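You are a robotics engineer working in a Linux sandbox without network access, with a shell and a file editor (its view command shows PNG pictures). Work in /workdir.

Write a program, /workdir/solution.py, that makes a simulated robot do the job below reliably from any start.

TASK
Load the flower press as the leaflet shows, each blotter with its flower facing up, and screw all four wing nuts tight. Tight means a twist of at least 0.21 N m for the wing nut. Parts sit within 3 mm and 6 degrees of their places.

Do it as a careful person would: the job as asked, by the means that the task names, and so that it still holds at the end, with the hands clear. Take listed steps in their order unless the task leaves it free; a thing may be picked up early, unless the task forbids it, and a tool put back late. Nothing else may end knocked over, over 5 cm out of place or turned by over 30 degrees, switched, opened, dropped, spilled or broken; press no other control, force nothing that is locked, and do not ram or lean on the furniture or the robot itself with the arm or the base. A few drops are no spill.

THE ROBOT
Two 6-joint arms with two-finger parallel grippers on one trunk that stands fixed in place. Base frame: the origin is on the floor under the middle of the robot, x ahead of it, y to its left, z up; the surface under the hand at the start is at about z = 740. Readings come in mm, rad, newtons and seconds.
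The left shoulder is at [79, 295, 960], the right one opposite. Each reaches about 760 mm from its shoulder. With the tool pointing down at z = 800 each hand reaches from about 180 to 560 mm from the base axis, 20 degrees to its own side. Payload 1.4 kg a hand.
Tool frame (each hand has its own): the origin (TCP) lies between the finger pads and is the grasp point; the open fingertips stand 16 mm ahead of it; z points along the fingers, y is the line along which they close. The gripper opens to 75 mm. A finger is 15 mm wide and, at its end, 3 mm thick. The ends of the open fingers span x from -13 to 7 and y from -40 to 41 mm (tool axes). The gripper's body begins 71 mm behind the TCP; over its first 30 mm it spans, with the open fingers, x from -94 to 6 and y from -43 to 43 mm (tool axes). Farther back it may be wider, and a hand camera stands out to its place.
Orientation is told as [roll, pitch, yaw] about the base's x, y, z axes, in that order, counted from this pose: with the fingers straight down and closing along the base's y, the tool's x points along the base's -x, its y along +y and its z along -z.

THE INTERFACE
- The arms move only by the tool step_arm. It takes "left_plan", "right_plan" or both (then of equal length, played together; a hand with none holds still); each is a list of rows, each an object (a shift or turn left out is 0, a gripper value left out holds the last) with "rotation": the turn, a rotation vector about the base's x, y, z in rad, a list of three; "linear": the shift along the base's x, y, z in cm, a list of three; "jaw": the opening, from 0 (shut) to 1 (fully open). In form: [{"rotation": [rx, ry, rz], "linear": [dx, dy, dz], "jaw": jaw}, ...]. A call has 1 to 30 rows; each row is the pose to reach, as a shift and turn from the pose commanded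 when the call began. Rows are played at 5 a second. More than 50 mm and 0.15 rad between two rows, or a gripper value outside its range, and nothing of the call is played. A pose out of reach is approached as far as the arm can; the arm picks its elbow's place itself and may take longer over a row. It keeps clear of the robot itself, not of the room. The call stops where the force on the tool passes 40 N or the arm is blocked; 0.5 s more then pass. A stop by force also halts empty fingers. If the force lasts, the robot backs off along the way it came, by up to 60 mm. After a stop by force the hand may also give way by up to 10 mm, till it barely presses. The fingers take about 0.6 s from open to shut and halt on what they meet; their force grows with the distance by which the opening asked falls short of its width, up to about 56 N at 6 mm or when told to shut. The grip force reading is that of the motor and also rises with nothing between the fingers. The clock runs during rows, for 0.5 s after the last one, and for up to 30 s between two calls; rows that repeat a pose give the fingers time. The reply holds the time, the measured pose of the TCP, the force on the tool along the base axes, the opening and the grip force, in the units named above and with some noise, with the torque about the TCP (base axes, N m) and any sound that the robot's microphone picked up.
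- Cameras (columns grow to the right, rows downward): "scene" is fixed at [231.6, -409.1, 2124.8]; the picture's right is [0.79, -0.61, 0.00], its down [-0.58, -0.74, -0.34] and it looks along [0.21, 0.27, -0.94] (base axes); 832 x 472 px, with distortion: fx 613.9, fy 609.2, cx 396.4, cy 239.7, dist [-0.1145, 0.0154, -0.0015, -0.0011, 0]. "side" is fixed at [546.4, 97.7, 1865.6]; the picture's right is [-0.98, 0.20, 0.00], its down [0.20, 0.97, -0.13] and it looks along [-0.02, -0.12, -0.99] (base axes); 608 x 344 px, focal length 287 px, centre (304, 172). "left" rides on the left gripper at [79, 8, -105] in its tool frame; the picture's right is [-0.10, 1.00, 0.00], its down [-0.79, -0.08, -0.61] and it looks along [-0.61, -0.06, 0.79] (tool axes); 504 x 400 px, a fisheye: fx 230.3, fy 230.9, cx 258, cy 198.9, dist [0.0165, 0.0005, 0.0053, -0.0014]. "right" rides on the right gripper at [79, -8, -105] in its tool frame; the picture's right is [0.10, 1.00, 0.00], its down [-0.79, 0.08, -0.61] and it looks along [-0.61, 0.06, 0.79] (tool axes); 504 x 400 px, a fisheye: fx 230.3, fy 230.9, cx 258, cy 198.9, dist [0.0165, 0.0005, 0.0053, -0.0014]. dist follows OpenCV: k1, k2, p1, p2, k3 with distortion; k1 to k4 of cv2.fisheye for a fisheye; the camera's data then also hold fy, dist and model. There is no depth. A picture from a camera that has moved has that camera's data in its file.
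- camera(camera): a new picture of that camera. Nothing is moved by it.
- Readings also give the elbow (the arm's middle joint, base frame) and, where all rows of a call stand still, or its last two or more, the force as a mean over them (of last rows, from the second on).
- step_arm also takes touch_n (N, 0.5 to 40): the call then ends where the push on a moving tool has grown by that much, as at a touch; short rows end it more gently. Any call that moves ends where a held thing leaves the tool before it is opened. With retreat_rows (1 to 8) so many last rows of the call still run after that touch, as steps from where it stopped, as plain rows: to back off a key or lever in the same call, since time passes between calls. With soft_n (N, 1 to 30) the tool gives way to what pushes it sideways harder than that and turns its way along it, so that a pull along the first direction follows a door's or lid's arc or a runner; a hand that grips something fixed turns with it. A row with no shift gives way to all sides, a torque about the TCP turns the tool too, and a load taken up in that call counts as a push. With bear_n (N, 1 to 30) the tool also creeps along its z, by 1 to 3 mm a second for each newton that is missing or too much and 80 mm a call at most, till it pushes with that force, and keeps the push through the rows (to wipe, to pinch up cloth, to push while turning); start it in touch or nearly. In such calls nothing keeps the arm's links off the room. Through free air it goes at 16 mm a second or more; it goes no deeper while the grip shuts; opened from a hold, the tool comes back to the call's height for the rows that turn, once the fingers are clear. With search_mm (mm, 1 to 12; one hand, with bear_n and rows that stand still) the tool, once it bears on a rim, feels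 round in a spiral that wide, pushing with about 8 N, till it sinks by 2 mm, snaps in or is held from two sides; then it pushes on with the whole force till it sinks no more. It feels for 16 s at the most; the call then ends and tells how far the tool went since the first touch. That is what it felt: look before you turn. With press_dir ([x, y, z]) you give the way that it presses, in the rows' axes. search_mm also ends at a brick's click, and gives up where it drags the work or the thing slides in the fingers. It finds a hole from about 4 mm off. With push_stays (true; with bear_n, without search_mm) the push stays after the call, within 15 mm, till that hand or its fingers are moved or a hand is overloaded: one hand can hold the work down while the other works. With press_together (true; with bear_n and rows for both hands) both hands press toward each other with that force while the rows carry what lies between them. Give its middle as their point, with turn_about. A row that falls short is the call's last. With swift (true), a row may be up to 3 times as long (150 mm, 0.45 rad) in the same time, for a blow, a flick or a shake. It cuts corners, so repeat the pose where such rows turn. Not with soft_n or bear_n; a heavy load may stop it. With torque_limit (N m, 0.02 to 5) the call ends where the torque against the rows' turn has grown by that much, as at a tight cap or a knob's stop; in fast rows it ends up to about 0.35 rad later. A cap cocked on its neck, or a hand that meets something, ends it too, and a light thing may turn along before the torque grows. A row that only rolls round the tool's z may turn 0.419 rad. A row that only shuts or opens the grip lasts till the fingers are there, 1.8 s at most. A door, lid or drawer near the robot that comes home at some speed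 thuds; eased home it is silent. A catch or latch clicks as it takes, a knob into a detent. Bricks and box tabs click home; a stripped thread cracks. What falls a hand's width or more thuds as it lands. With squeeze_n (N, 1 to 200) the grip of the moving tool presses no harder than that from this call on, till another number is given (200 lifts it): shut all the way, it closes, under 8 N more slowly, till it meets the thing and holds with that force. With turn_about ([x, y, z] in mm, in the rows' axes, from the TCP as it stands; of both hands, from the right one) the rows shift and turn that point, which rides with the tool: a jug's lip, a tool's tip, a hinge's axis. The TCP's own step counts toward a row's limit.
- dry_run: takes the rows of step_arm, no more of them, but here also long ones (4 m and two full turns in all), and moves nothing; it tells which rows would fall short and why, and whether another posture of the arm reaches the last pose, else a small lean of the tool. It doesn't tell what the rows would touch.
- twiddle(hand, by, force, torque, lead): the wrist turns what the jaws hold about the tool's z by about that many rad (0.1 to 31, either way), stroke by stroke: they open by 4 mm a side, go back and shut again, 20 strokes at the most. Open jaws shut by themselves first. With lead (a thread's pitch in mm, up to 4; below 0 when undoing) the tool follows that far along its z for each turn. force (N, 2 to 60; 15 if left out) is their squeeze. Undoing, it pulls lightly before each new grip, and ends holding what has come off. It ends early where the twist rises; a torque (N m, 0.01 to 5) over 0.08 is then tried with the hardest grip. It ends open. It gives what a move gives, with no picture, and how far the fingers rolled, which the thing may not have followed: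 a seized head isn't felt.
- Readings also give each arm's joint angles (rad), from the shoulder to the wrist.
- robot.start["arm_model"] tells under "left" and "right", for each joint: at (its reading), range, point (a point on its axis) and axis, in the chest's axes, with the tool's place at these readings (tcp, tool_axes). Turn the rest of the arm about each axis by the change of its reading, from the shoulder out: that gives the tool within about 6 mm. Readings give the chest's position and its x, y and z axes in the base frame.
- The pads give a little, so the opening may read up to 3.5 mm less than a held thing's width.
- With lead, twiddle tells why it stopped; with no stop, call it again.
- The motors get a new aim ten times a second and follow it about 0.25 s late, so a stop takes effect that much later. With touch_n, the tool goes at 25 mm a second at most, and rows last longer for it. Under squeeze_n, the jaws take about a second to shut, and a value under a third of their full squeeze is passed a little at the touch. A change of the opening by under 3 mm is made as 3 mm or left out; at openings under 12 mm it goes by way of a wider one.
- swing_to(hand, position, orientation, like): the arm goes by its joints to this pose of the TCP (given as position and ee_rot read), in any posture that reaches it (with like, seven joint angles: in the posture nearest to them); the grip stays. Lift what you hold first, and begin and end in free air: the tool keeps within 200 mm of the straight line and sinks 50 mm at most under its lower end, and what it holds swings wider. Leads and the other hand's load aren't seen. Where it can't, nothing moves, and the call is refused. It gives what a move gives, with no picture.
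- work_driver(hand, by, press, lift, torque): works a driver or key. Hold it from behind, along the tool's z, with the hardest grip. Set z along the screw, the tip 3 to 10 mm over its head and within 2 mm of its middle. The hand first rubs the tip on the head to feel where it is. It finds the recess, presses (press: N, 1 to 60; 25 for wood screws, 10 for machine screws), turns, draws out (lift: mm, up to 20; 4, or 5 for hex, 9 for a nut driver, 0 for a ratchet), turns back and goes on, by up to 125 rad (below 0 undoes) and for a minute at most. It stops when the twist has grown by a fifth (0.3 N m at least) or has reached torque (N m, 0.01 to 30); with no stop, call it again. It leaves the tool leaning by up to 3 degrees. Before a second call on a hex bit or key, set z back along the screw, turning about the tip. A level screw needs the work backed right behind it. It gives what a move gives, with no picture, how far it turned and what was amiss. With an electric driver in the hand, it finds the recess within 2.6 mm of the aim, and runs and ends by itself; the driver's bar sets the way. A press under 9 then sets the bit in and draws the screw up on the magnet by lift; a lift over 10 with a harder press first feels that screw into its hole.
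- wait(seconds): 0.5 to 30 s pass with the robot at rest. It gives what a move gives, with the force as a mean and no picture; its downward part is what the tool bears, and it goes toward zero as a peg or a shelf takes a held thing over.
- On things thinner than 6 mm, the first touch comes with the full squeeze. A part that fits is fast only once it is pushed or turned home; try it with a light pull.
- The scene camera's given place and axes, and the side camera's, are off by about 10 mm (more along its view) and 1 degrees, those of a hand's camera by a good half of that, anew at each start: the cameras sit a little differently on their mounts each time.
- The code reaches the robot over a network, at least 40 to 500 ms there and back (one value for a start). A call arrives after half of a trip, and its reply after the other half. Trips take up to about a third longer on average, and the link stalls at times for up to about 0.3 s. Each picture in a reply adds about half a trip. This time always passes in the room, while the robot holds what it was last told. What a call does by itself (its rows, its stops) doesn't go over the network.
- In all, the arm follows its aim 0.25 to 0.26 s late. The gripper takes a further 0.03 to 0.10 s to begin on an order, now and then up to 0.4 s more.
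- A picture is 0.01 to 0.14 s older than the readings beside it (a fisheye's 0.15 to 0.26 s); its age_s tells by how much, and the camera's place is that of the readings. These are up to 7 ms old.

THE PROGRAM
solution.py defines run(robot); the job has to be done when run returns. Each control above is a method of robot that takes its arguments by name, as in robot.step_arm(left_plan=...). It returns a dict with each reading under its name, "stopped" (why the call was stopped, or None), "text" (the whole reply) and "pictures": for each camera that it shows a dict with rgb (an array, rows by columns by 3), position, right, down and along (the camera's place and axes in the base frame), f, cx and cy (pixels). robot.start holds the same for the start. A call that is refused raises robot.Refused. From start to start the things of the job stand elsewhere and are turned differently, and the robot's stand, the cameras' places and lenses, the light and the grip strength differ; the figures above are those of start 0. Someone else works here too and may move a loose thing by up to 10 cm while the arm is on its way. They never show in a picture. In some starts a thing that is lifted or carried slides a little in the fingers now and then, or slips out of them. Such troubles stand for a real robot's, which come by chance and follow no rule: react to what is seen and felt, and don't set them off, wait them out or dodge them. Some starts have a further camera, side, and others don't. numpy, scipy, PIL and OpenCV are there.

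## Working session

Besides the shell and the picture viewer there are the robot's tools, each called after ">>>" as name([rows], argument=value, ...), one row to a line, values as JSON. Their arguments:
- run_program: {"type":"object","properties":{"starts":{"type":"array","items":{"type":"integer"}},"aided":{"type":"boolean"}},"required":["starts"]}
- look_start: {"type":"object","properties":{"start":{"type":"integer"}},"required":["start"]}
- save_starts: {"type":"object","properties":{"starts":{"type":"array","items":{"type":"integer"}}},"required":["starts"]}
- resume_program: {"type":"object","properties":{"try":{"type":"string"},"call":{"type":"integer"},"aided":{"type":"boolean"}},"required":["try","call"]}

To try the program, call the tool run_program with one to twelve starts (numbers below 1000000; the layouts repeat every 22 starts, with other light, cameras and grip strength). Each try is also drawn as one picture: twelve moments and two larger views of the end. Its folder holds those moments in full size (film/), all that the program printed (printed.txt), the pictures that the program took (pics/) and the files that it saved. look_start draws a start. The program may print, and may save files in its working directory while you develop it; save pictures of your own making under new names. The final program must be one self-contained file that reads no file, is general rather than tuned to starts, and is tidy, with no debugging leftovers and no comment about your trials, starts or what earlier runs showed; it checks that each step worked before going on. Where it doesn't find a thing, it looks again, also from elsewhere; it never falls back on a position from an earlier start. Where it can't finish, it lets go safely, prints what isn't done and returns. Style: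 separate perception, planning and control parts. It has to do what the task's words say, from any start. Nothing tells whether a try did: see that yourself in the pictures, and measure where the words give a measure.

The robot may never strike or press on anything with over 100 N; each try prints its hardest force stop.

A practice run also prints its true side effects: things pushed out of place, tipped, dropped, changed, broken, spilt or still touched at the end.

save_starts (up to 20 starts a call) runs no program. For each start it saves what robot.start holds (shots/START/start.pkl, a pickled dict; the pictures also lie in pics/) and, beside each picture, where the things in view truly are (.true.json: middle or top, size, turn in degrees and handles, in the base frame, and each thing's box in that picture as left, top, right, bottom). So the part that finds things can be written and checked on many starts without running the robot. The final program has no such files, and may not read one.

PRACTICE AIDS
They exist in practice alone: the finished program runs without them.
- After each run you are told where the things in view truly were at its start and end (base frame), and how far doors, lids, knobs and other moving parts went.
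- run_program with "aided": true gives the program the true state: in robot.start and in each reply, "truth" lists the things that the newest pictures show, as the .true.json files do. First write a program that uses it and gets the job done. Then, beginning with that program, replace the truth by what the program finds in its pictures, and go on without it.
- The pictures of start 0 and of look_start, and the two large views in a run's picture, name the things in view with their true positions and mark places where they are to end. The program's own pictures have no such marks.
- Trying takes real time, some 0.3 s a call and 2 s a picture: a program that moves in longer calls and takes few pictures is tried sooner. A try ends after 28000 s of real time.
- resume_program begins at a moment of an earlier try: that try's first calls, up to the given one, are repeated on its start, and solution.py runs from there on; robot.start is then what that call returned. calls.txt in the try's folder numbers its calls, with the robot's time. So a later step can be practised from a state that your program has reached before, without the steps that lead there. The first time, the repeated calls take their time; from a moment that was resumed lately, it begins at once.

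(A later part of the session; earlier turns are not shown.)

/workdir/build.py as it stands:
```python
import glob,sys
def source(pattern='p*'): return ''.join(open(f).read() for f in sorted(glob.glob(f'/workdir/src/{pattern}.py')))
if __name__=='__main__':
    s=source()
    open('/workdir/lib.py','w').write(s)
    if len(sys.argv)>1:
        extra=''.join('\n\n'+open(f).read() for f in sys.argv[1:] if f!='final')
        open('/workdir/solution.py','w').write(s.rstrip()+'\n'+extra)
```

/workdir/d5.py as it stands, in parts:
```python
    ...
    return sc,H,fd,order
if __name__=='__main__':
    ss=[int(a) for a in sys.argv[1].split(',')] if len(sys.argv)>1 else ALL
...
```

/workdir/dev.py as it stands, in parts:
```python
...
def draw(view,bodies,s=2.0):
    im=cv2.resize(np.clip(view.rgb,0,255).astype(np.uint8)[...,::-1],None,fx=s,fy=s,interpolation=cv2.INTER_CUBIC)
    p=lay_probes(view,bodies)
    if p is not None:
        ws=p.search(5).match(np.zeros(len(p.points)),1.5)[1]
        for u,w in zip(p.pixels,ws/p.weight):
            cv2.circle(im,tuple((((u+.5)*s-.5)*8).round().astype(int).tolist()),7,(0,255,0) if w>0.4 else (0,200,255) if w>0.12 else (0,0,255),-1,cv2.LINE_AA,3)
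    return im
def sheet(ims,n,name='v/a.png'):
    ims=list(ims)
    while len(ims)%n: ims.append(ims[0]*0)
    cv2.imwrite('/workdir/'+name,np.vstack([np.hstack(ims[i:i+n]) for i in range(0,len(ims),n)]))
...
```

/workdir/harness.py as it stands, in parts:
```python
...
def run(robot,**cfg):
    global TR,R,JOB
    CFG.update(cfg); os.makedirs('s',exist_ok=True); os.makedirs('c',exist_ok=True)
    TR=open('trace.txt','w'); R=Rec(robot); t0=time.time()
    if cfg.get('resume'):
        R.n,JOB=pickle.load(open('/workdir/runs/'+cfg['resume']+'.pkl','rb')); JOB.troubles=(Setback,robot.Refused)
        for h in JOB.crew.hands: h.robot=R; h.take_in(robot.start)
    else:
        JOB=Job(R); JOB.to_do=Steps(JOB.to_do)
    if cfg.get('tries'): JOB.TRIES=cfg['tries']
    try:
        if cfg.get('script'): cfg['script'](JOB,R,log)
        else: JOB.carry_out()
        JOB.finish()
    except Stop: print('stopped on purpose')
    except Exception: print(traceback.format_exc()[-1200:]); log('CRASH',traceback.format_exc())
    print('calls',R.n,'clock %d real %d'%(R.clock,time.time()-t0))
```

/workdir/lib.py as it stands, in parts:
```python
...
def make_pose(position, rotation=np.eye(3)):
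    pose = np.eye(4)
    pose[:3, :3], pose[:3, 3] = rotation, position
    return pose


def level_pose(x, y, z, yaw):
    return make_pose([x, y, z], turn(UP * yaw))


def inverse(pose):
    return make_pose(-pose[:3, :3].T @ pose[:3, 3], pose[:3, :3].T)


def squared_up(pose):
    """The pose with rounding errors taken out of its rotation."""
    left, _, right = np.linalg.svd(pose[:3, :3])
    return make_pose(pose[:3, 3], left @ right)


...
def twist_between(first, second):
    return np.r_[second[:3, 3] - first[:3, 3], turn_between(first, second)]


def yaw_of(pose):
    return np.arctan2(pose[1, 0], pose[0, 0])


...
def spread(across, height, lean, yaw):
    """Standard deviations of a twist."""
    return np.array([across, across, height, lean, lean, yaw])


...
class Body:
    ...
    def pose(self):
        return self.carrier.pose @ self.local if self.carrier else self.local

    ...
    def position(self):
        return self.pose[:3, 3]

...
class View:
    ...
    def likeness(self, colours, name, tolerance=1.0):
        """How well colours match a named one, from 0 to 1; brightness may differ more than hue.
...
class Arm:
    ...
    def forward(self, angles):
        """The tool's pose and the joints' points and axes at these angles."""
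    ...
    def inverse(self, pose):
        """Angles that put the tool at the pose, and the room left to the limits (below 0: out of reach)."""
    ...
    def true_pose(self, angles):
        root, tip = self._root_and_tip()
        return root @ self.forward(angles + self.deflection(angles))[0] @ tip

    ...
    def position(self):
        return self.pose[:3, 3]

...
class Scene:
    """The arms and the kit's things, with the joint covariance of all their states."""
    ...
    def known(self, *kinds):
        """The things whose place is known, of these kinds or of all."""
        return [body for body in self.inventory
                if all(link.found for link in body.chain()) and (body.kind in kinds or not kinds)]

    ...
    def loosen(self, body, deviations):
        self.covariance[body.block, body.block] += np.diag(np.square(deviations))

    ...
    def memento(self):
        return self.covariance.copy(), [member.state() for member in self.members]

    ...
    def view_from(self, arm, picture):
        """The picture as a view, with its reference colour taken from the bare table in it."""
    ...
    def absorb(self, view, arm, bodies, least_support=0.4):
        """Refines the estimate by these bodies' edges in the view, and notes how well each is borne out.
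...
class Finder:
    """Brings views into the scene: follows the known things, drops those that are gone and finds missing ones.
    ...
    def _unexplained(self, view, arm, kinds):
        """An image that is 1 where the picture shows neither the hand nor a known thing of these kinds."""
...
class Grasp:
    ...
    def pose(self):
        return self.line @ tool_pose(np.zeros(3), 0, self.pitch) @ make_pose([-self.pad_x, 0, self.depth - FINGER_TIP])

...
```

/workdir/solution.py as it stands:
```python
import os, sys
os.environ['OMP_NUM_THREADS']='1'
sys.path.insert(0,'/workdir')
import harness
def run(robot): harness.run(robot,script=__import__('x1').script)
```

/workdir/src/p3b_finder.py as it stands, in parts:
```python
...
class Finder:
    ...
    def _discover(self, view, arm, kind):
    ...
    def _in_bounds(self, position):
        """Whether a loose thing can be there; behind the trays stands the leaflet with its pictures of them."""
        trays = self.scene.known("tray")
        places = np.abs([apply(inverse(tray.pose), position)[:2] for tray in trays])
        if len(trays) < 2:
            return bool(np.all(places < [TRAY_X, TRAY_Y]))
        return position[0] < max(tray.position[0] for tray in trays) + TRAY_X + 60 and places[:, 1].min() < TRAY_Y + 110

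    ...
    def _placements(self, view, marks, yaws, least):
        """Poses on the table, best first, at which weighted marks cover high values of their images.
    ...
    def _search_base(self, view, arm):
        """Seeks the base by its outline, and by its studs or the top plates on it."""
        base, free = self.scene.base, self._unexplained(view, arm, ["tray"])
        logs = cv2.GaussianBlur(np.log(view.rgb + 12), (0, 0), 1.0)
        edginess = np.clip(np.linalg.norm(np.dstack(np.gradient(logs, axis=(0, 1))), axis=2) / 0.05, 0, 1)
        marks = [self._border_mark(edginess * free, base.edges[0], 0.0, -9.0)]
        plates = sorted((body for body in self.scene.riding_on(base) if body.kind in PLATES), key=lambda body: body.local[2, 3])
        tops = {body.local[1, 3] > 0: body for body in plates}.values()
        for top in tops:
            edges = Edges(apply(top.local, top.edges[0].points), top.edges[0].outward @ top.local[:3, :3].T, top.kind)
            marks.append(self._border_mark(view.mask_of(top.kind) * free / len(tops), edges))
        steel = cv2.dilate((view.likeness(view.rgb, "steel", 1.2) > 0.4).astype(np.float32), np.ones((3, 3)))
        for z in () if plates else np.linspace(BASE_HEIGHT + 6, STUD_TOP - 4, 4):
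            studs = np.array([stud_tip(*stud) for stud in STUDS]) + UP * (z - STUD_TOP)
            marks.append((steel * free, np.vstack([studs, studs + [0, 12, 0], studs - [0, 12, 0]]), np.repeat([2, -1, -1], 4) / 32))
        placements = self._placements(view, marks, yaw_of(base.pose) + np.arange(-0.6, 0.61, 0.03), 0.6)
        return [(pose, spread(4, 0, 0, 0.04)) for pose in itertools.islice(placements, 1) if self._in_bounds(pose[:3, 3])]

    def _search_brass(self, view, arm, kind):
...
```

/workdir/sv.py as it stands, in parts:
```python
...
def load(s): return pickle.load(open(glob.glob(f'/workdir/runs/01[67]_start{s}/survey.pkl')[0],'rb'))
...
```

```bash
cd /workdir && ls runs/022_start8/pics | grep png | tr '\n' ' '; cat > off.py <<'E'
"""offline: rebuild scene/finder as they stood before a look"""
import glob,json,os,sys,time
from dev import *
def rundir(r): return glob.glob('/workdir/runs/'+r+'*')[0]
def looks(r): return sorted(int(os.path.basename(f)[1:5]) for f in glob.glob(rundir(r)+'/c/l*.pkl'))
def cams(r): return [int(l.split()[0]) for l in open(rundir(r)+'/calls.txt') if 'camera' in l]
def picture(r,n):
    d=rundir(r); fs=sorted((f for f in glob.glob(d+'/pics/*.png') if not os.path.basename(f).startswith('000')),key=lambda f:int(os.path.basename(f).split('_')[0]))
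    f=fs[cams(r).index(n)]; p=json.load(open(f[:-4]+'.json')); p['rgb']=cv2.imread(f)[...,::-1]; return p,os.path.basename(f).split('_')[1][:-4]
START=pickle.load(open('/workdir/shots/8/start.pkl','rb'))
def before(r,n):
    sc=Scene(START); tri,ms=pickle.load(open(rundir(r)+'/c/l%04d.pkl'%n,'rb'))[:2]
    C=np.zeros(sc.covariance.shape); C[np.triu_indices(len(C))]=tri; sc.covariance=C+np.triu(C,1).T
    for m,d in zip(sc.members,ms):
        for k,v in d.items(): setattr(m,k,(None if v is None else sc.members[v]) if k=='carrier' else v)
    fd=Finder(sc); fd.linked=True; p,h=picture(r,n); arm=sc.arms[h]
    return sc,fd,arm,sc.view_from(arm,p)
def truth(r,n):
    for l in open(rundir(r)+'/truth.jsonl'):
        k,T=json.loads(l)
        if k==n: return [dict(name=a,centre=np.array(b),yaw=c,tilt=d) for a,b,c,d in T]
def sup(sc): return ' '.join('%s%.2f'%(b.kind[:2],b.support) for b in sc.known() if b.seen>10)
E
cat > g1.py <<'E'
from off import *
r='022_start8'; ims=[]
for n in looks(r):
    sc,fd,arm,v=before(r,n); T=truth(r,n)
    f=[b for b in sc.known('felt')]
    if f: print(n,'L' if arm is sc.arms['left'] else 'R','felt',f[-1].position,f[0].position,'base',sc.base.position,'\n   ',(sc.arms['left'].errors[[0,3,4]]*[[1e3]*6,[1,1,1,1e3,1e3,1e3],[1,1,1,1e3,1e3,1e3]]).round().astype(int).tolist())
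sc,fd,arm,v=before(r,60); ims.append(draw(v,sc.known(),1.5)); m=sc.memento()
print(sc.absorb(v,arm,sc.known()),sup(sc)); ims.append(draw(v,sc.known(),1.5)); sheet(ims,2)
E
python g1.py
```

```text
000_left.png 000_right.png 000_scene.png 000_side.png 004_left.png 006_left.png 008_left.png 010_left.png 013_left.png 017_right.png 019_right.png 021_right.png 024_right.png 026_right.png 029_left.png 033_right.png 037_left.png 040_left.png 044_right.png 047_right.png 051_left.png 053_left.png 062_left.png 065_left.png 067_left.png 073_left.png 076_left.png 22 R felt [521.45 441.83 756.  ] [524.21 309.63 756.  ] base [ 0.  0. -0.] 
    [[0, 6, 4, 58, -22, 0], [0, 0, 2, 0, -10, 0], [0, 0, 0, 1, 1, 0]]
24 L felt [521.45 441.83 756.  ] [524.21 309.63 756.  ] base [-0. -0.  0.] 
    [[0, 6, 4, 58, -22, 0], [0, 0, 2, 0, -10, 0], [0, 0, 0, 1, 1, 0]]
27 R felt [514.02 438.27 756.  ] [516.81 306.18 756.  ] base [512.64  -4.64 740.  ] 
    [[1, -2, 8, 80, -28, 0], [1, 0, -4, -1, -17, 0], [0, 0, 0, -1, -1, 0]]
30 L felt [522.84 440.73 756.  ] [524.46 308.6  756.  ] base [517.39  -2.18 740.  ] 
    [[6, 1, 6, 76, -30, -4], [7, 6, -3, -1, -17, -1], [0, 0, 0, -2, -1, 0]]
32 L felt [521.76 441.34 756.  ] [523.28 309.33 756.  ] base [516.43  -1.35 740.  ] 
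    [[5, -7, -12, 100, -29, -4], [7, 6, -12, 0, -15, -1], [-1, 0, -1, 0, 4, 0]]
35 R felt [527.96 440.65 756.  ] [528.23 308.44 756.  ] base [518.74  -2.4  740.  ] 
    [[4, 3, -12, 77, -25, -15], [7, 4, -6, -3, -11, -1], [-1, 1, -6, 1, 1, 0]]
37 R felt [527.38 441.25 756.  ] [527.99 309.01 756.  ] base [519.23  -2.07 740.  ] 
    [[2, 3, -12, 77, -24, -15], [7, 3, -6, -3, -12, 0], [-1, 1, -6, 1, 1, 0]]
40 L felt [527.28 440.85 756.  ] [527.76 308.59 756.  ] base [518.62  -2.52 740.  ] 
    [[3, 3, -12, 77, -24, -15], [7, 3, -6, -3, -11, 0], [-1, 1, -6, 1, 1, 0]]
42 L felt [527.46 442.58 756.01] [527.92 310.03 756.  ] base [519.13  -1.24 740.  ] 
    [[5, 23, -33, 87, -32, -16], [5, 3, -3, -6, -14, -1], [0, 5, -5, -8, -1, -3]]
49 L felt [528.23 441.33 756.01] [528.4  308.75 756.  ] base [462.61   1.41 744.55] 
    [[6, 16, -50, 108, -31, -17], [6, 3, -10, -5, -14, -1], [1, 3, -5, -7, 0, -3]]
51 L felt [528.38 441.32 756.01] [528.56 308.66 756.01] base [390.48  -3.62 747.5 ] 
    [[8, 9, -58, 115, -23, -15], [6, 4, -9, -9, -15, -1], [-1, 2, -5, -2, -1, -3]]
53 L felt [527.59 441.52 756.01] [527.95 308.97 756.02] base [352.53  -2.91 747.66] 
    [[7, 16, -53, 113, -25, -14], [6, 4, -8, -9, -16, -1], [-1, 2, -5, -3, -2, -3]]
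58 L felt [527.27 441.63 756.01] [527.68 309.09 756.02] base [336.9  -1.5 740. ] 
    [[7, 14, -51, 112, -25, -14], [6, 4, -8, -9, -16, -1], [-1, 2, -5, -3, -2, -3]]
60 L felt [526.97 441.57 756.01] [527.45 309.09 756.01] base [337.65   1.58 740.  ] 
    [[7, 13, -51, 111, -27, -14], [6, 4, -10, -7, -18, -1], [0, 3, -5, -4, 0, -3]]
False tr0.34 tr0.64 fe0.53 fe0.50 fe0.56 fe0.54 bo0.52 wa0.09 nu0.09 wa0.09 nu0.07
```

View /workdir/v/a.png

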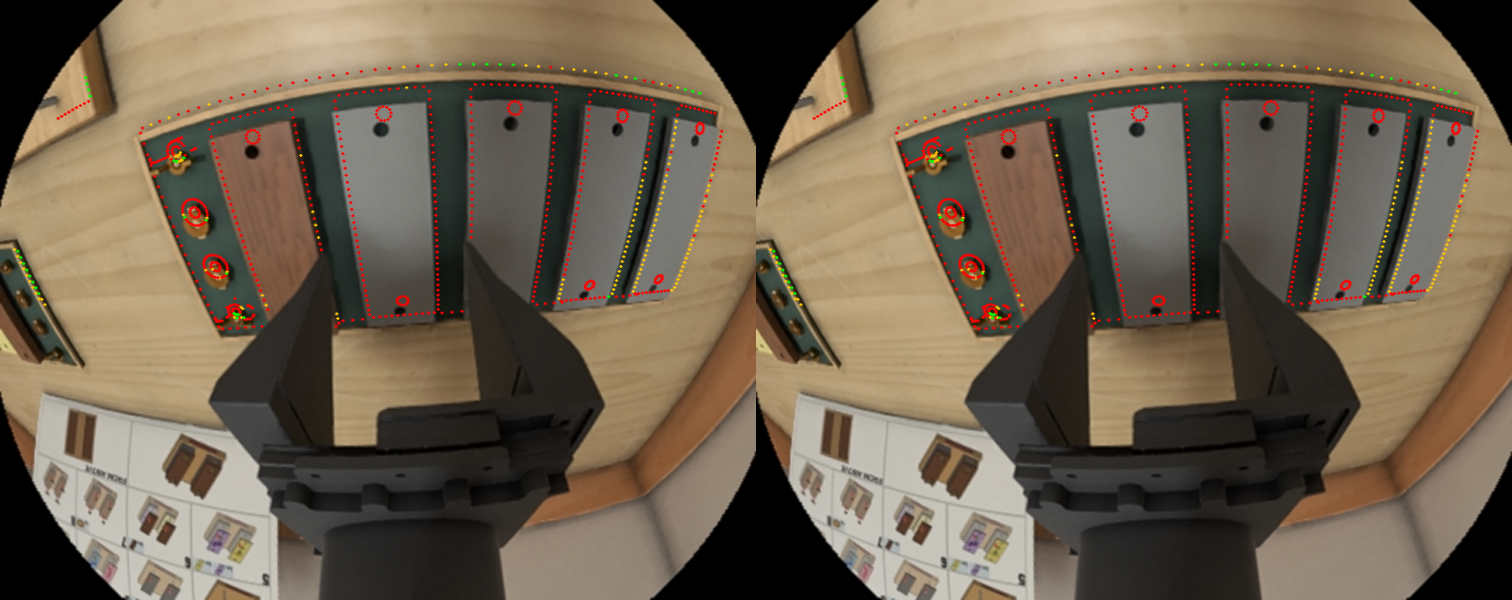

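```bash
cd /workdir && cat > g2.py <<'E'
from off import *
def campose(p): return squared_up(make_pose(p['position'],np.array([p['right'],p['down'],p['along']]).T))
for r in ('022_start8','022_start6'):
    N={}
    for n in looks(r):
        sc,fd,arm,v=before(r,n); p,h=picture(r,n); m=inverse(arm.forward(arm.angles)[0])@campose(p)
        N.setdefault(h,m); print(n,h,twist_between(N[h],m)*[1,1,1,1e3,1e3,1e3],arm.slack.round(1),arm.angles)
E
python g2.py
```

```text
11 left [0. 0. 0. 0. 0. 0.] [-1.  1. -1.  1. -1. -1.] [-0.04  0.64  1.02  1.42  1.58 -0.02]
22 right [0. 0. 0. 0. 0. 0.] [-1.  1. -1.  1. -1. -1.] [-0.04  0.65  0.99  1.44  1.58 -0.01]
24 left [ 0.17 -0.07 -0.22 -0.57  0.73  0.38] [ 1.  1. -1. -1.  1.  1.] [0.62 0.94 0.66 1.17 1.66 0.26]
27 right [-0.04  0.64 -0.73  0.72 -2.33 -1.25] [ 1.  1. -1.  1.  1.  1.] [0.61 1.01 0.53 1.45 1.6  0.25]
30 left [-0.07  0.04 -0.07 -0.24  0.87  0.49] [ 1.  1. -1.  1. -1.  1.] [0.41 0.88 0.99 1.18 1.59 0.17]
32 left [ 0.34 -0.1  -0.24  0.1   1.97  0.28] [-1.  1. -1. -1.  1. -1.] [0.36 0.95 0.87 1.   1.63 0.16]
35 right [-0.15  0.11 -0.25  0.1   0.23 -0.33] [ 1.  1. -1. -1.  1.  1.] [0.24 1.1  0.63 1.06 1.59 0.15]
37 right [-0.22 -0.11 -0.51  0.05  0.03  1.03] [ 1. -1.  1.  1. -1.  1.] [0.31 1.03 0.73 1.27 1.57 0.18]
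40 left [ 0.9  -0.47  0.24  0.58  1.88  2.19] [ 1.  1. -1.  1.  1.  1.] [0.63 1.12 0.54 1.3  1.66 0.65]
42 left [-0.41  0.36 -0.2   0.93  0.04  1.75] [ 1.  -1.   1.  -1.   0.8  1. ] [0.63 1.09 0.72 1.14 1.66 0.66]
49 left [ 0.1   0.28  0.1   1.33 -0.56  0.13] [ 1. -1.  1. -1.  1.  1.] [0.71 0.81 1.38 0.74 1.69 0.73]
51 left [ 0.13  0.1  -0.48  1.32  0.78  0.38] [ 1. -1.  1. -1.  1.  1.] [0.84 0.62 1.71 0.6  1.72 0.85]
53 left [0.13 0.09 0.05 0.36 0.56 0.28] [ 1. -1.  1. -1.  1.  1.] [0.91 0.54 1.84 0.55 1.72 0.92]
58 left [ 0.05 -0.23  0.07  1.2  -0.51  0.56] [-0.6 -1.  -1.   1.  -1.  -0.6] [0.94 0.4  1.77 0.78 1.73 0.94]
60 left [ 0.04 -0.28 -0.21  0.64 -0.82  1.73] [-1.  1. -1.  1. -1. -1.] [0.12 1.1  0.76 1.2  1.6  0.14]
11 left [0. 0. 0. 0. 0. 0.] [-1.  1. -1.  1. -1. -1.] [-0.05  0.64  1.01  1.43  1.57 -0.02]
22 right [0. 0. 0. 0. 0. 0.] [-1.  1. -1.  1. -1. -1.] [-0.04  0.64  1.01  1.43  1.57 -0.01]
24 left [-0.15  0.18  0.32  0.3   0.08 -0.32] [ 1.  1. -1. -1.  1.  1.] [0.61 0.93 0.69 1.23 1.62 0.25]
27 right [-0.07 -0.05  0.01 -0.44 -1.17  0.72] [ 1.  1. -1. -1.  1.  1.] [0.58 0.84 0.87 1.16 1.64 0.24]
30 left [-0.05 -0.2   0.38  0.17 -0.21 -0.2 ] [ 1.  1. -1.  1.  1.  1.] [0.63 0.97 0.77 1.18 1.59 0.24]
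33 right [-0.19  0.26 -0.13  0.46 -1.24  0.81] [ 1.  1. -1.  1.  1.  1.] [0.59 1.05 0.59 1.33 1.61 0.32]
36 left [ 0.28  0.04 -0.22 -0.4  -0.24  0.  ] [ 1.  1. -1.  1.  1.  1.] [0.69 0.83 0.81 1.34 1.58 0.26]
39 right [-0.35 -0.04 -0.01 -0.91 -0.25  0.38] [ 1.  1. -1.  1.  1.  1.] [0.64 0.94 0.6  1.5  1.6  0.34]
42 left [ 0.49  0.11  0.25  0.21 -1.45 -1.62] [ 1.  1. -1.  1.  1.  1.] [0.61 0.86 0.74 1.21 1.63 0.23]
44 left [ 0.13  0.12  0.25 -0.82 -0.84 -0.7 ] [ 1. -1.  1.  1. -1.  1.] [0.77 0.8  0.87 1.42 1.55 0.28]
```

```bash
cd /workdir && cat > g3.py <<'E'
from off import *
from scipy.optimize import least_squares
def campose(p): return squared_up(make_pose(p['position'],np.array([p['right'],p['down'],p['along']]).T))
def free_poses(r,ns,ref):
    """camera poses against the map as it stood before look ref"""
    sc,fd,_,_=before(r,ref); sc.base.found=False; out=[]
    for rep in range(2):
      out=[]
      for n in ns:
        s2,_,a2,v=before(r,n); p,h=picture(r,n); arm=sc.arms[h]; arm.slack=a2.slack; arm.angles=a2.angles; arm.opening=a2.opening
        loc=slice(arm.block.stop-6,arm.block.stop); sc.covariance[arm.block]=sc.covariance[:,arm.block]=0; sc.covariance[loc,loc]=np.diag(np.repeat([6,.02],3)**2)
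        arm.errors=arm.errors*np.array([1,1,1,1,1,0])[:,None]; arm.pose=arm.true_pose(arm.angles)
        for b in sc.known():
            if rep==0: sc.loosen(b,spread(.3,0,0,.002))
        v=sc.view_from(arm,p); ok=sc.absorb(v,arm,sc.known()); sd=np.sqrt(np.diag(sc.covariance)[loc])
        out.append((n,h,a2.angles,a2.slack,arm.pose,ok,sd,sc.covariance[loc,loc].copy()))
    return sc,out
def batch(arm,O,dev=Arm.DEVIATION):
    def res(x,raw=False):
        arm.errors=Arm.EXPECTED.copy(); arm.errors[:5]+=x[:30].reshape(5,6)*dev[:5]; G=level_pose(x[30],x[31],0,x[32]*.01); R=[]
        for n,h,q,s,P,ok,sd,Cv in O:
            arm.slack=s; T=arm.true_pose(q); e=twist_between(np.eye(4),inverse(T)@G@P)
            R.append(e if raw else np.linalg.solve(np.linalg.cholesky(Cv+np.diag(dev[5]**2)),e))
        return np.array(R) if raw else np.r_[np.ravel(R),x[:30],x[30:]*.01]
    x=least_squares(res,np.zeros(33)).x; return x,res(x,True)
if __name__=='__main__':
    r=sys.argv[1]; ns=[n for n in looks(r) if n<int(sys.argv[3])]; sc,out=free_poses(r,ns,int(sys.argv[2]))
    for h in ('left','right'):
        O=[o for o in out if o[1]==h and o[5]]; x,E=batch(sc.arms[h],O); print(x[:30].reshape(5,6).round(1),x[30:])
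        for o,e in zip(O,E): print(o[0],e*[1,1,1,1e3,1e3,1e3],o[6]*[1,1,1,1e3,1e3,1e3])
E
OMP_NUM_THREADS=1 python g3.py 022_start8 42 99
```

```text
[[-0.   0.6 -2.   2.  -0.7 -0.4]
 [ 0.   0.9 -0.7  0.4 -0.1  0. ]
 [-0.9  0.7 -0.8  0.2  0.2  0.1]
 [ 0.   0.  -0.2 -0.7 -0.1  0. ]
 [-0.6  0.   0.5  0.1 -0.8  0. ]] [-4.17 -2.01 -0.3 ]
11 [-2.55 -0.93  1.   -1.47 -7.34  1.18] [2.13 1.95 0.91 4.5  5.51 4.55]
24 [ 0.9  -1.32 -0.18  0.47  0.75 -0.85] [1.52 1.54 0.61 2.37 4.03 3.71]
30 [-2.99  0.92 -0.15  1.23 -1.39 -0.4 ] [1.44 1.41 0.43 1.42 3.21 3.71]
32 [ 1.18 -0.3  -0.6   0.09  1.12 -1.39] [1.38 1.37 0.42 1.51 3.13 3.5 ]
40 [ 4.75 -1.24 -0.63  1.6   3.31  5.9 ] [1.25 1.29 0.38 1.27 2.54 3.37]
42 [ 1.48 -2.13 -0.53  2.72  0.21  1.82] [1.21 1.25 0.33 1.08 2.13 3.33]
49 [-5.16  1.98  1.76 -0.11 -8.2  -2.33] [1.19 1.28 0.48 1.29 3.47 3.42]
51 [-4.32  2.21  1.02 -1.91  0.15 -2.07] [ 1.33  2.45  1.68  3.77 10.22  5.32]
53 [-3.48  2.69 -0.43 -2.3   8.55 -0.92] [ 2.14  3.91  2.99  6.5  15.23  8.65]
58 [ 0.2   0.32 -1.34  5.15  8.03  2.94] [ 4.21  4.11  4.44  9.53 15.37 10.22]
60 [ 5.66  0.15  0.44 -2.86  1.03 -2.64] [1.33 1.17 0.24 1.33 2.66 3.2 ]
[[ 0.   0.1 -0.  -0.   0.3 -1. ]
 [ 0.   0.2  0.1  0.2 -0.  -0. ]
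 [-0.1  0.4 -0.3 -0.1 -0.   0.1]
 [-0.  -0.  -0.1 -0.1 -0.9  0. ]
 [ 0.2 -0.  -0.1  0.  -0.3 -0.1]] [ 8.55  2.83 -0.66]
22 [ 0.43 -0.16  0.22 -0.76 -1.43 -1.19] [2.19 2.18 1.04 5.71 5.57 4.54]
27 [-0.15  1.27  0.08  1.88  1.09 -1.14] [1.55 1.58 0.62 2.71 3.92 3.8 ]
35 [ 0.25 -0.22  0.2  -0.65  0.84 -0.22] [1.42 1.38 0.62 1.85 3.91 3.32]
37 [-0.48 -0.65 -0.26 -0.08 -0.96  2.09] [1.39 1.32 0.35 1.25 2.8  3.43]
```

```bash
cd /workdir && python - <<'E'
s=open('g3.py').read()
s=s.replace("      out=[]\n","      out=[]\n      if rep==1: sc.covariance[:]=0\n")
s=s[:s.index("if __name__")]+'''if __name__=='__main__':
    r=sys.argv[1]; ns=[n for n in looks(r) if n<int(sys.argv[3])]; sc,out=free_poses(r,ns,int(sys.argv[2]))
    print([(b.kind,b.position.round(1).tolist(),round(np.degrees(yaw_of(b.pose)),1)) for b in sc.known()])
    for h in ('left',):
      O=[o for o in out if o[1]==h and o[5]]
      for row,f in ((0,1),(0,5),(1,10),(2,20),(3,5),(4,10)):
        dev=Arm.DEVIATION.copy(); dev[row]*=f
        x,E=batch(sc.arms[h],O,dev); print(row,f,(x[:30].reshape(5,6)*dev[:5]/Arm.DEVIATION[:5])[row].round(1),'\\n  ',E[:,0].round(1),E[:,1].round(1))
      for o,e in zip(O,E): print(o[0],e*[1,1,1,1e3,1e3,1e3],o[6]*[1,1,1,1e3,1e3,1e3])
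'''
open('g3.py','w').write(s)
E
OMP_NUM_THREADS=1 python g3.py 022_start8 42 99
```

```text
[('tray', [526.6, 284.3, 740.0], np.float64(0.2)), ('tray', [541.2, -310.8, 740.0], np.float64(172.5)), ('felt', [526.7, 309.4, 756.0], np.float64(0.1)), ('felt', [527.0, 243.2, 756.0], np.float64(0.1)), ('pink', [538.1, -335.4, 755.0], np.float64(-7.5)), ('blue', [520.8, -466.3, 755.0], np.float64(-7.6)), ('felt', [526.5, 375.6, 756.0], np.float64(0.0)), ('felt', [526.3, 441.6, 756.0], np.float64(-0.0)), ('yellow', [546.8, -270.1, 755.0], np.float64(-7.5)), ('purple', [529.5, -400.8, 755.0], np.float64(-7.5)), ('board', [527.4, 177.0, 759.0], np.float64(0.2)), ('board', [555.6, -204.5, 759.0], np.float64(-7.6)), ('washer', [547.3, 122.0, 754.0], np.float64(-0.4)), ('nut', [587.7, 122.0, 753.0], np.float64(0.3)), ('washer', [507.4, 121.9, 754.0], np.float64(-0.4)), ('nut', [622.2, -157.9, 753.0], np.float64(-7.6)), ('washer', [582.3, -152.4, 754.0], np.float64(0.0)), ('nut', [503.3, -141.8, 753.0], np.float64(-6.9)), ('washer', [542.6, -147.1, 754.0], np.float64(0.0)), ('nut', [467.5, 121.5, 753.0], np.float64(0.2))]
0 1 [-0.   2.  -3.8  2.2 -0.8 -0.4] 
   [-1.9  0.4 -2.6  1.2  3.2  0.5 -5.  -4.1 -3.6 -0.2  4.5] [-1.6 -0.7  1.1  0.1 -1.4 -2.   3.4  4.5  5.4  3.2  0.1]
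0 5 [-0.9  2.9 -4.7  2.2 -0.8 -0.4] 
   [-1.2  0.3 -2.5  1.2  2.9  0.3 -4.9 -3.9 -3.4 -0.2  4.4] [-2.1 -0.6  1.   0.2 -1.5 -2.1  3.7  5.   6.1  4.  -0. ]
1 10 [-0.   1.2 -7.8  6.  -9.3 -0. ] 
   [-2.1  0.3 -2.3  1.3  3.   0.6 -4.9 -4.3 -3.8  0.2  4.4] [-1.5 -1.   1.3  0.1 -1.5 -1.8  3.6  4.4  5.2  3.5  0.1]
2 20 [ -3.1  -4.4 -16.6  -5.7  -1.3  -4.2] 
   [-1.4  0.6 -2.6  0.7  3.2  0.9 -4.6 -3.8 -3.3 -1.5  4. ] [-1.5 -0.8  0.6  0.8 -1.6 -2.   3.6  4.8  5.8  2.8  0.3]
3 5 [ 0.   0.   0.2 -1.  -0.6  0. ] 
   [-1.8  0.4 -2.6  1.2  3.2  0.5 -5.  -4.1 -3.6 -0.3  4.5] [-1.8 -0.7  1.1  0.1 -1.4 -2.   3.4  4.5  5.4  3.2  0.1]
4 10 [-1.1  2.9  1.5 -0.3 -1.2  1.7] 
   [-2.3  0.8 -2.3  1.5  3.   0.3 -5.  -4.1 -3.5 -0.2  4.3] [-1.5 -0.7  1.2  0.2 -1.6 -2.2  3.3  4.4  5.3  2.9  0.1]
11 [-2.26 -1.48  1.73 -3.46 -5.45  1.58] [1.11 1.01 0.67 3.78 5.2  1.75]
24 [ 0.83 -0.72 -0.18  0.64 -1.14 -1.  ] [0.64 0.44 0.25 1.7  3.56 0.97]
30 [-2.35  1.23 -0.03  0.54 -0.92  0.36] [0.34 0.23 0.3  1.15 2.74 0.87]
32 [ 1.48  0.2  -0.51 -1.15  0.1  -1.08] [0.32 0.17 0.18 0.98 2.68 0.78]
40 [ 2.96 -1.62 -0.94  3.3   1.93  6.66] [0.29 0.33 0.22 1.08 2.38 0.78]
42 [ 0.35 -2.2  -0.45  3.6  -0.01  2.65] [0.19 0.27 0.19 0.91 1.99 0.77]
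49 [-5.04  3.32  2.14  1.47 -9.1  -1.62] [0.24 0.44 0.39 1.11 3.41 1.28]
51 [-4.08  4.41  1.72  0.38 -1.21 -1.61] [ 0.69  2.2   1.66  3.72 10.2   4.46]
53 [-3.5   5.34  0.49  0.49  7.06 -0.56] [ 1.87  3.88  2.99  6.5  15.24  8.41]
58 [-0.2   2.9   0.3   9.01  5.97  3.27] [ 4.17  4.08  4.45  9.53 15.35 10.01]
60 [ 4.35  0.11  0.15 -4.34  2.25 -1.7 ] [0.18 0.15 0.14 1.09 2.17 0.69]
```

```bash
cd /workdir && python - <<'E'
s=open('g3.py').read()
s=s.replace("        out.append((n,h","        if rep==1 and h=='left': IMS.append(draw(v,sc.known(),1.05))\n        out.append((n,h").replace("def free_poses","IMS=[]\ndef free_poses")
s=s[:s.index("if __name__")]+'''if __name__=='__main__':
    r=sys.argv[1]; ns=[n for n in looks(r) if n<int(sys.argv[3])]; sc,out=free_poses(r,ns,int(sys.argv[2])); sheet(IMS[:7]+IMS[-3:-2]+IMS[-1:],3)
    for o in out:
        if o[1]=='left': Rd=sc.arms['left'].forward(o[2])[0]; print(o[0],Rd[:3,3],twist_between(Rd,o[4])*[1,1,1,1e3,1e3,1e3],o[2],o[3])
'''
open('g3.py','w').write(s)
E
OMP_NUM_THREADS=1 python g3.py 022_start8 42 99
```

```text
11 [457.3 319.  968.5] [-12.87  -2.17   1.91 -30.78  76.22 -21.29] [-0.04  0.64  1.02  1.42  1.58 -0.02] [-1.  1. -1.  1. -1. -1.]
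24 [491.8  -3.8 927.1] [-15.15  13.06  -6.43  43.38  82.59 -22.17] [0.62 0.94 0.66 1.17 1.66 0.26] [ 1.  1. -1. -1.  1.  1.]
30 [473.9 113.7 869.9] [-11.57   9.48   1.18  13.66  86.8  -17.01] [0.41 0.88 0.99 1.18 1.59 0.17] [ 1.  1. -1.  1. -1.  1.]
32 [549.5 120.1 870.8] [-17.99   6.79  -4.43  15.63  91.39 -24.55] [0.36 0.95 0.87 1.   1.63 0.16] [-1.  1. -1. -1.  1. -1.]
40 [469.7 -14.1 869.7] [-19.65  13.85  -3.15  41.34  85.98 -25.74] [0.63 1.12 0.54 1.3  1.66 0.65] [ 1.  1. -1.  1.  1.  1.]
42 [470.3 -16.3 837.2] [-15.74  12.72  -2.98  39.86  82.42 -21.93] [0.63 1.09 0.72 1.14 1.66 0.66] [ 1.   -1.    1.   -1.    0.81  1.  ]
49 [407.4 -10.8 805.1] [ -5.81  16.77  -3.72  49.24  68.71 -17.69] [0.71 0.81 1.38 0.74 1.69 0.73] [ 1. -1.  1. -1.  1.  1.]
51 [332.4 -14.7 805. ] [ -4.18  17.72  -2.46  61.11  68.43 -17.44] [0.84 0.62 1.71 0.6  1.72 0.85] [ 1. -1.  1. -1.  1.  1.]
53 [294.4 -15.5 805.6] [ -3.88  18.75  -0.95  66.91  71.52 -18.55] [0.91 0.54 1.84 0.55 1.72 0.92] [ 1. -1.  1. -1.  1.  1.]
58 [278.7 -12.4 871.3] [ -9.14  16.04   0.46  62.64  68.3  -26.55] [0.94 0.4  1.77 0.78 1.73 0.94] [-0.6  -1.   -1.    1.   -1.   -0.62]
60 [539.7 243.  823.6] [-22.49   2.09  -0.24 -12.45  91.6  -18.35] [0.12 1.1  0.76 1.2  1.6  0.14] [-1.  1. -1.  1. -1. -1.]
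```

View /workdir/v/a.png

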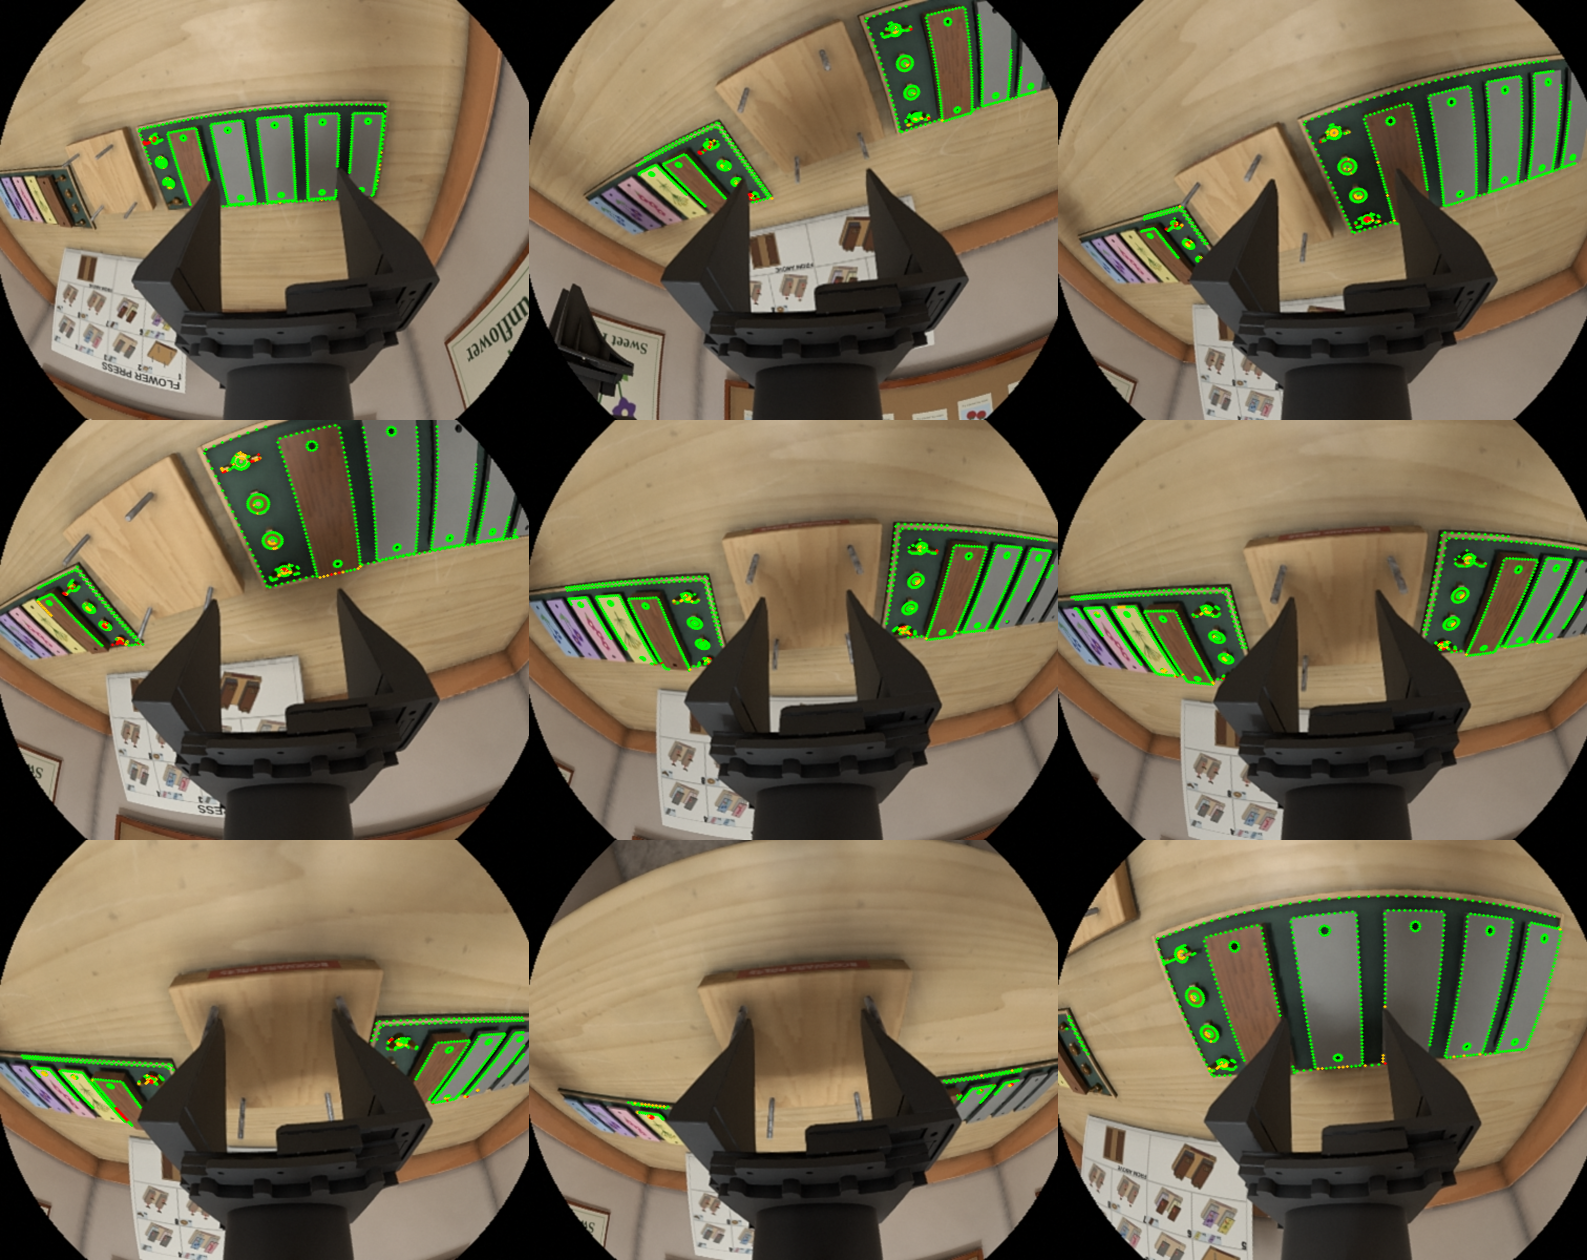

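```bash
cd /workdir && cat > g4.py <<'E'
from off import *
r='022_start6'; ims=[]
for n in (24,27,33,44):
    sc,fd,arm,v=before(r,n); sc.base.found=False
    sc.absorb(v,arm,[b for b in sc.known() if b.position[1]*arm.points[0,1]>0])
    free=fd._unexplained(v,arm,['tray'])
    logs=cv2.GaussianBlur(np.log(v.rgb+12),(0,0),1.0)
    edg=np.clip(np.linalg.norm(np.dstack(np.gradient(logs,axis=(0,1))),axis=2)/0.05,0,1)
    steel=v.likeness(v.rgb,'steel',1.2)
    print(n,v.table_colour)
    ims.append(cv2.resize(np.dstack([edg*free,steel*free,steel*free])*255,None,fx=1.5,fy=1.5).astype(np.uint8))
sheet(ims,2)
E
OMP_NUM_THREADS=1 python g4.py
```

```text
24 [144.86 120.43  83.98]
27 [161.53 124.64  87.57]
33 [180.28 142.5  103.22]
44 [176.15 151.02 109.67]
```

View /workdir/v/a.png

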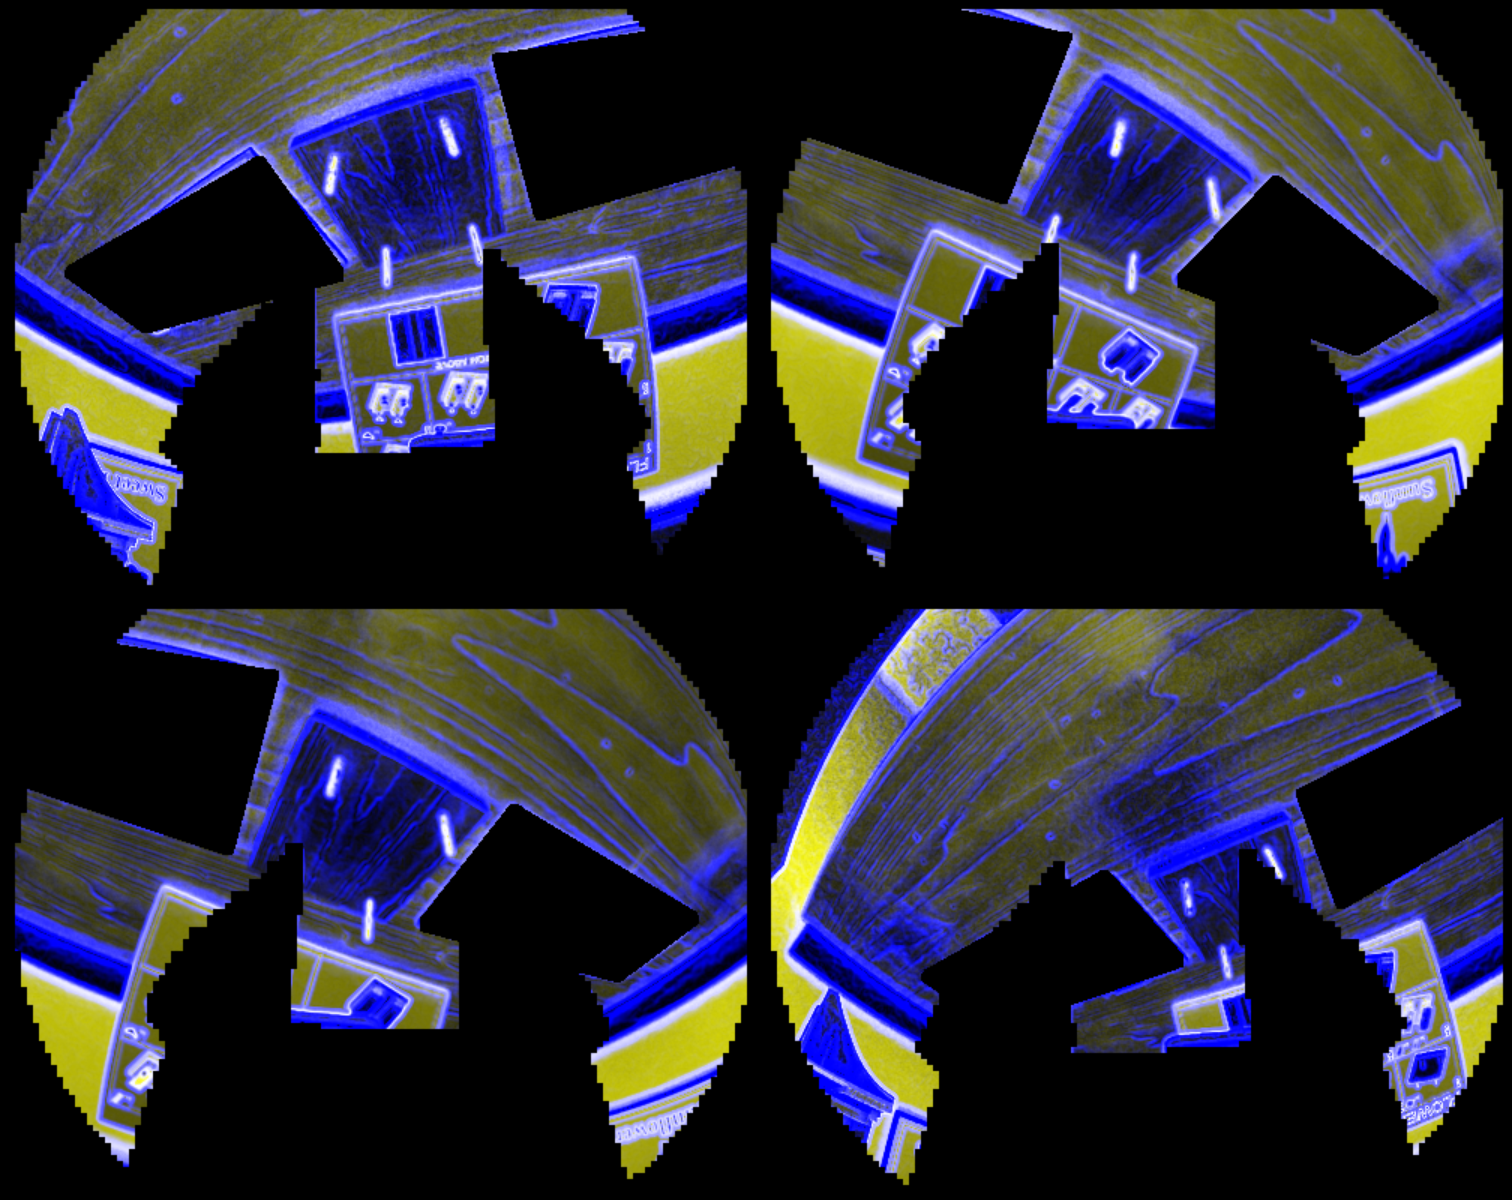

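```bash
cd /workdir && python - <<'E'
def sub(f,a,b):
    s=open(f).read(); assert s.count(a)==1,(f,a,s.count(a)); open(f,'w').write(s.replace(a,b))
f='src/p3b_finder.py'
sub(f,"""        steel = cv2.dilate((view.likeness(view.rgb, "steel", 1.2) > 0.4).astype(np.float32), np.ones((3, 3)))
""","""        blueness = cv2.morphologyEx(logs[..., 2] - logs[..., 0], cv2.MORPH_TOPHAT, np.ones((17, 17)))
        steel = cv2.dilate(np.clip((blueness - 0.08) / 0.12, 0, 1), np.ones((3, 3)))
""")
sub(f,"""        placements = self._placements(view, marks, yaw_of(base.pose) + np.arange(-0.6, 0.61, 0.03), 0.6)
        return [(pose, spread(4, 0, 0, 0.04)) for pose in itertools.islice(placements, 1) if self._in_bounds(pose[:3, 3])]
""","""        placements = self._placements(view, marks, yaw_of(base.pose) + np.arange(-0.6, 0.61, 0.03), 0.6)
        return [(pose, spread(4, 0, 0, 0.04)) for pose in placements if self._in_bounds(pose[:3, 3])][:1]
""")
E
python build.py; cat > g4.py <<'E'
from off import *
def pl(self,view,marks,yaws,least):
    for le in np.arange(1.5,0.3,-0.05):
        P=list(_p(self,view,marks,yaws,le))
        if len(P)>len(out): out.extend((round(le,2),p[:2,3].round().tolist(),self._in_bounds(p[:3,3])) for p in P[len(out):])
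        if len(out)>2: break
    return _p(self,view,marks,yaws,least)
_p=Finder._placements; Finder._placements=pl
for r,ns in (('022_start6',(24,27,33,44)),('022_start8',(24,27,58))):
  for n in ns:
    sc,fd,arm,v=before(r,n); sc.base.found=False; out=[]
    sc.absorb(v,arm,[b for b in sc.known() if b.position[1]*arm.points[0,1]>0])
    fd._discover(v,arm,'base'); print(n,out,sc.base.found,sc.base.support)
E
OMP_NUM_THREADS=1 python g4.py
```

```text
24 [(np.float64(1.4), [556.0, -7.0], np.False_), (np.float64(0.6), [544.0, -92.0], np.True_), (np.float64(0.55), [671.0, -5.0], np.False_), (np.float64(0.55), [561.0, 80.0], np.True_), (np.float64(0.55), [441.0, 0.0], np.True_)] True 0.2873487524819734
27 [(np.float64(1.3), [551.0, -13.0], np.False_), (np.float64(0.55), [544.0, -103.0], np.True_), (np.float64(0.5), [564.0, 72.0], np.True_), (np.float64(0.5), [664.0, -30.0], np.True_), (np.float64(0.5), [441.0, -3.0], np.True_)] False 0.0
33 [(np.float64(1.15), [551.0, -13.0], np.False_), (np.float64(0.55), [559.0, 72.0], np.True_), (np.float64(0.5), [436.0, -0.0], np.True_)] False 0.0
44 [(np.float64(1.15), [553.0, -5.0], np.False_), (np.float64(0.6), [545.0, -92.0], np.True_), (np.float64(0.55), [445.0, 3.0], np.True_)] True 0.3055193378781131
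24 [(np.float64(1.5), [512.0, -4.0], np.True_), (np.float64(0.65), [627.0, -9.0], np.True_), (np.float64(0.6), [512.0, 81.0], np.True_)] True 0.6489226539553131
27 [(np.float64(1.25), [528.0, -6.0], np.True_), (np.float64(0.65), [528.0, 82.0], np.True_), (np.float64(0.6), [640.0, -11.0], np.True_)] True 0.6880654924198683
58 [(np.float64(1.15), [338.0, 1.0], np.True_), (np.float64(0.55), [225.0, 1.0], np.True_), (np.float64(0.5), [343.0, -89.0], np.True_)] True 0.5737609664889494
```

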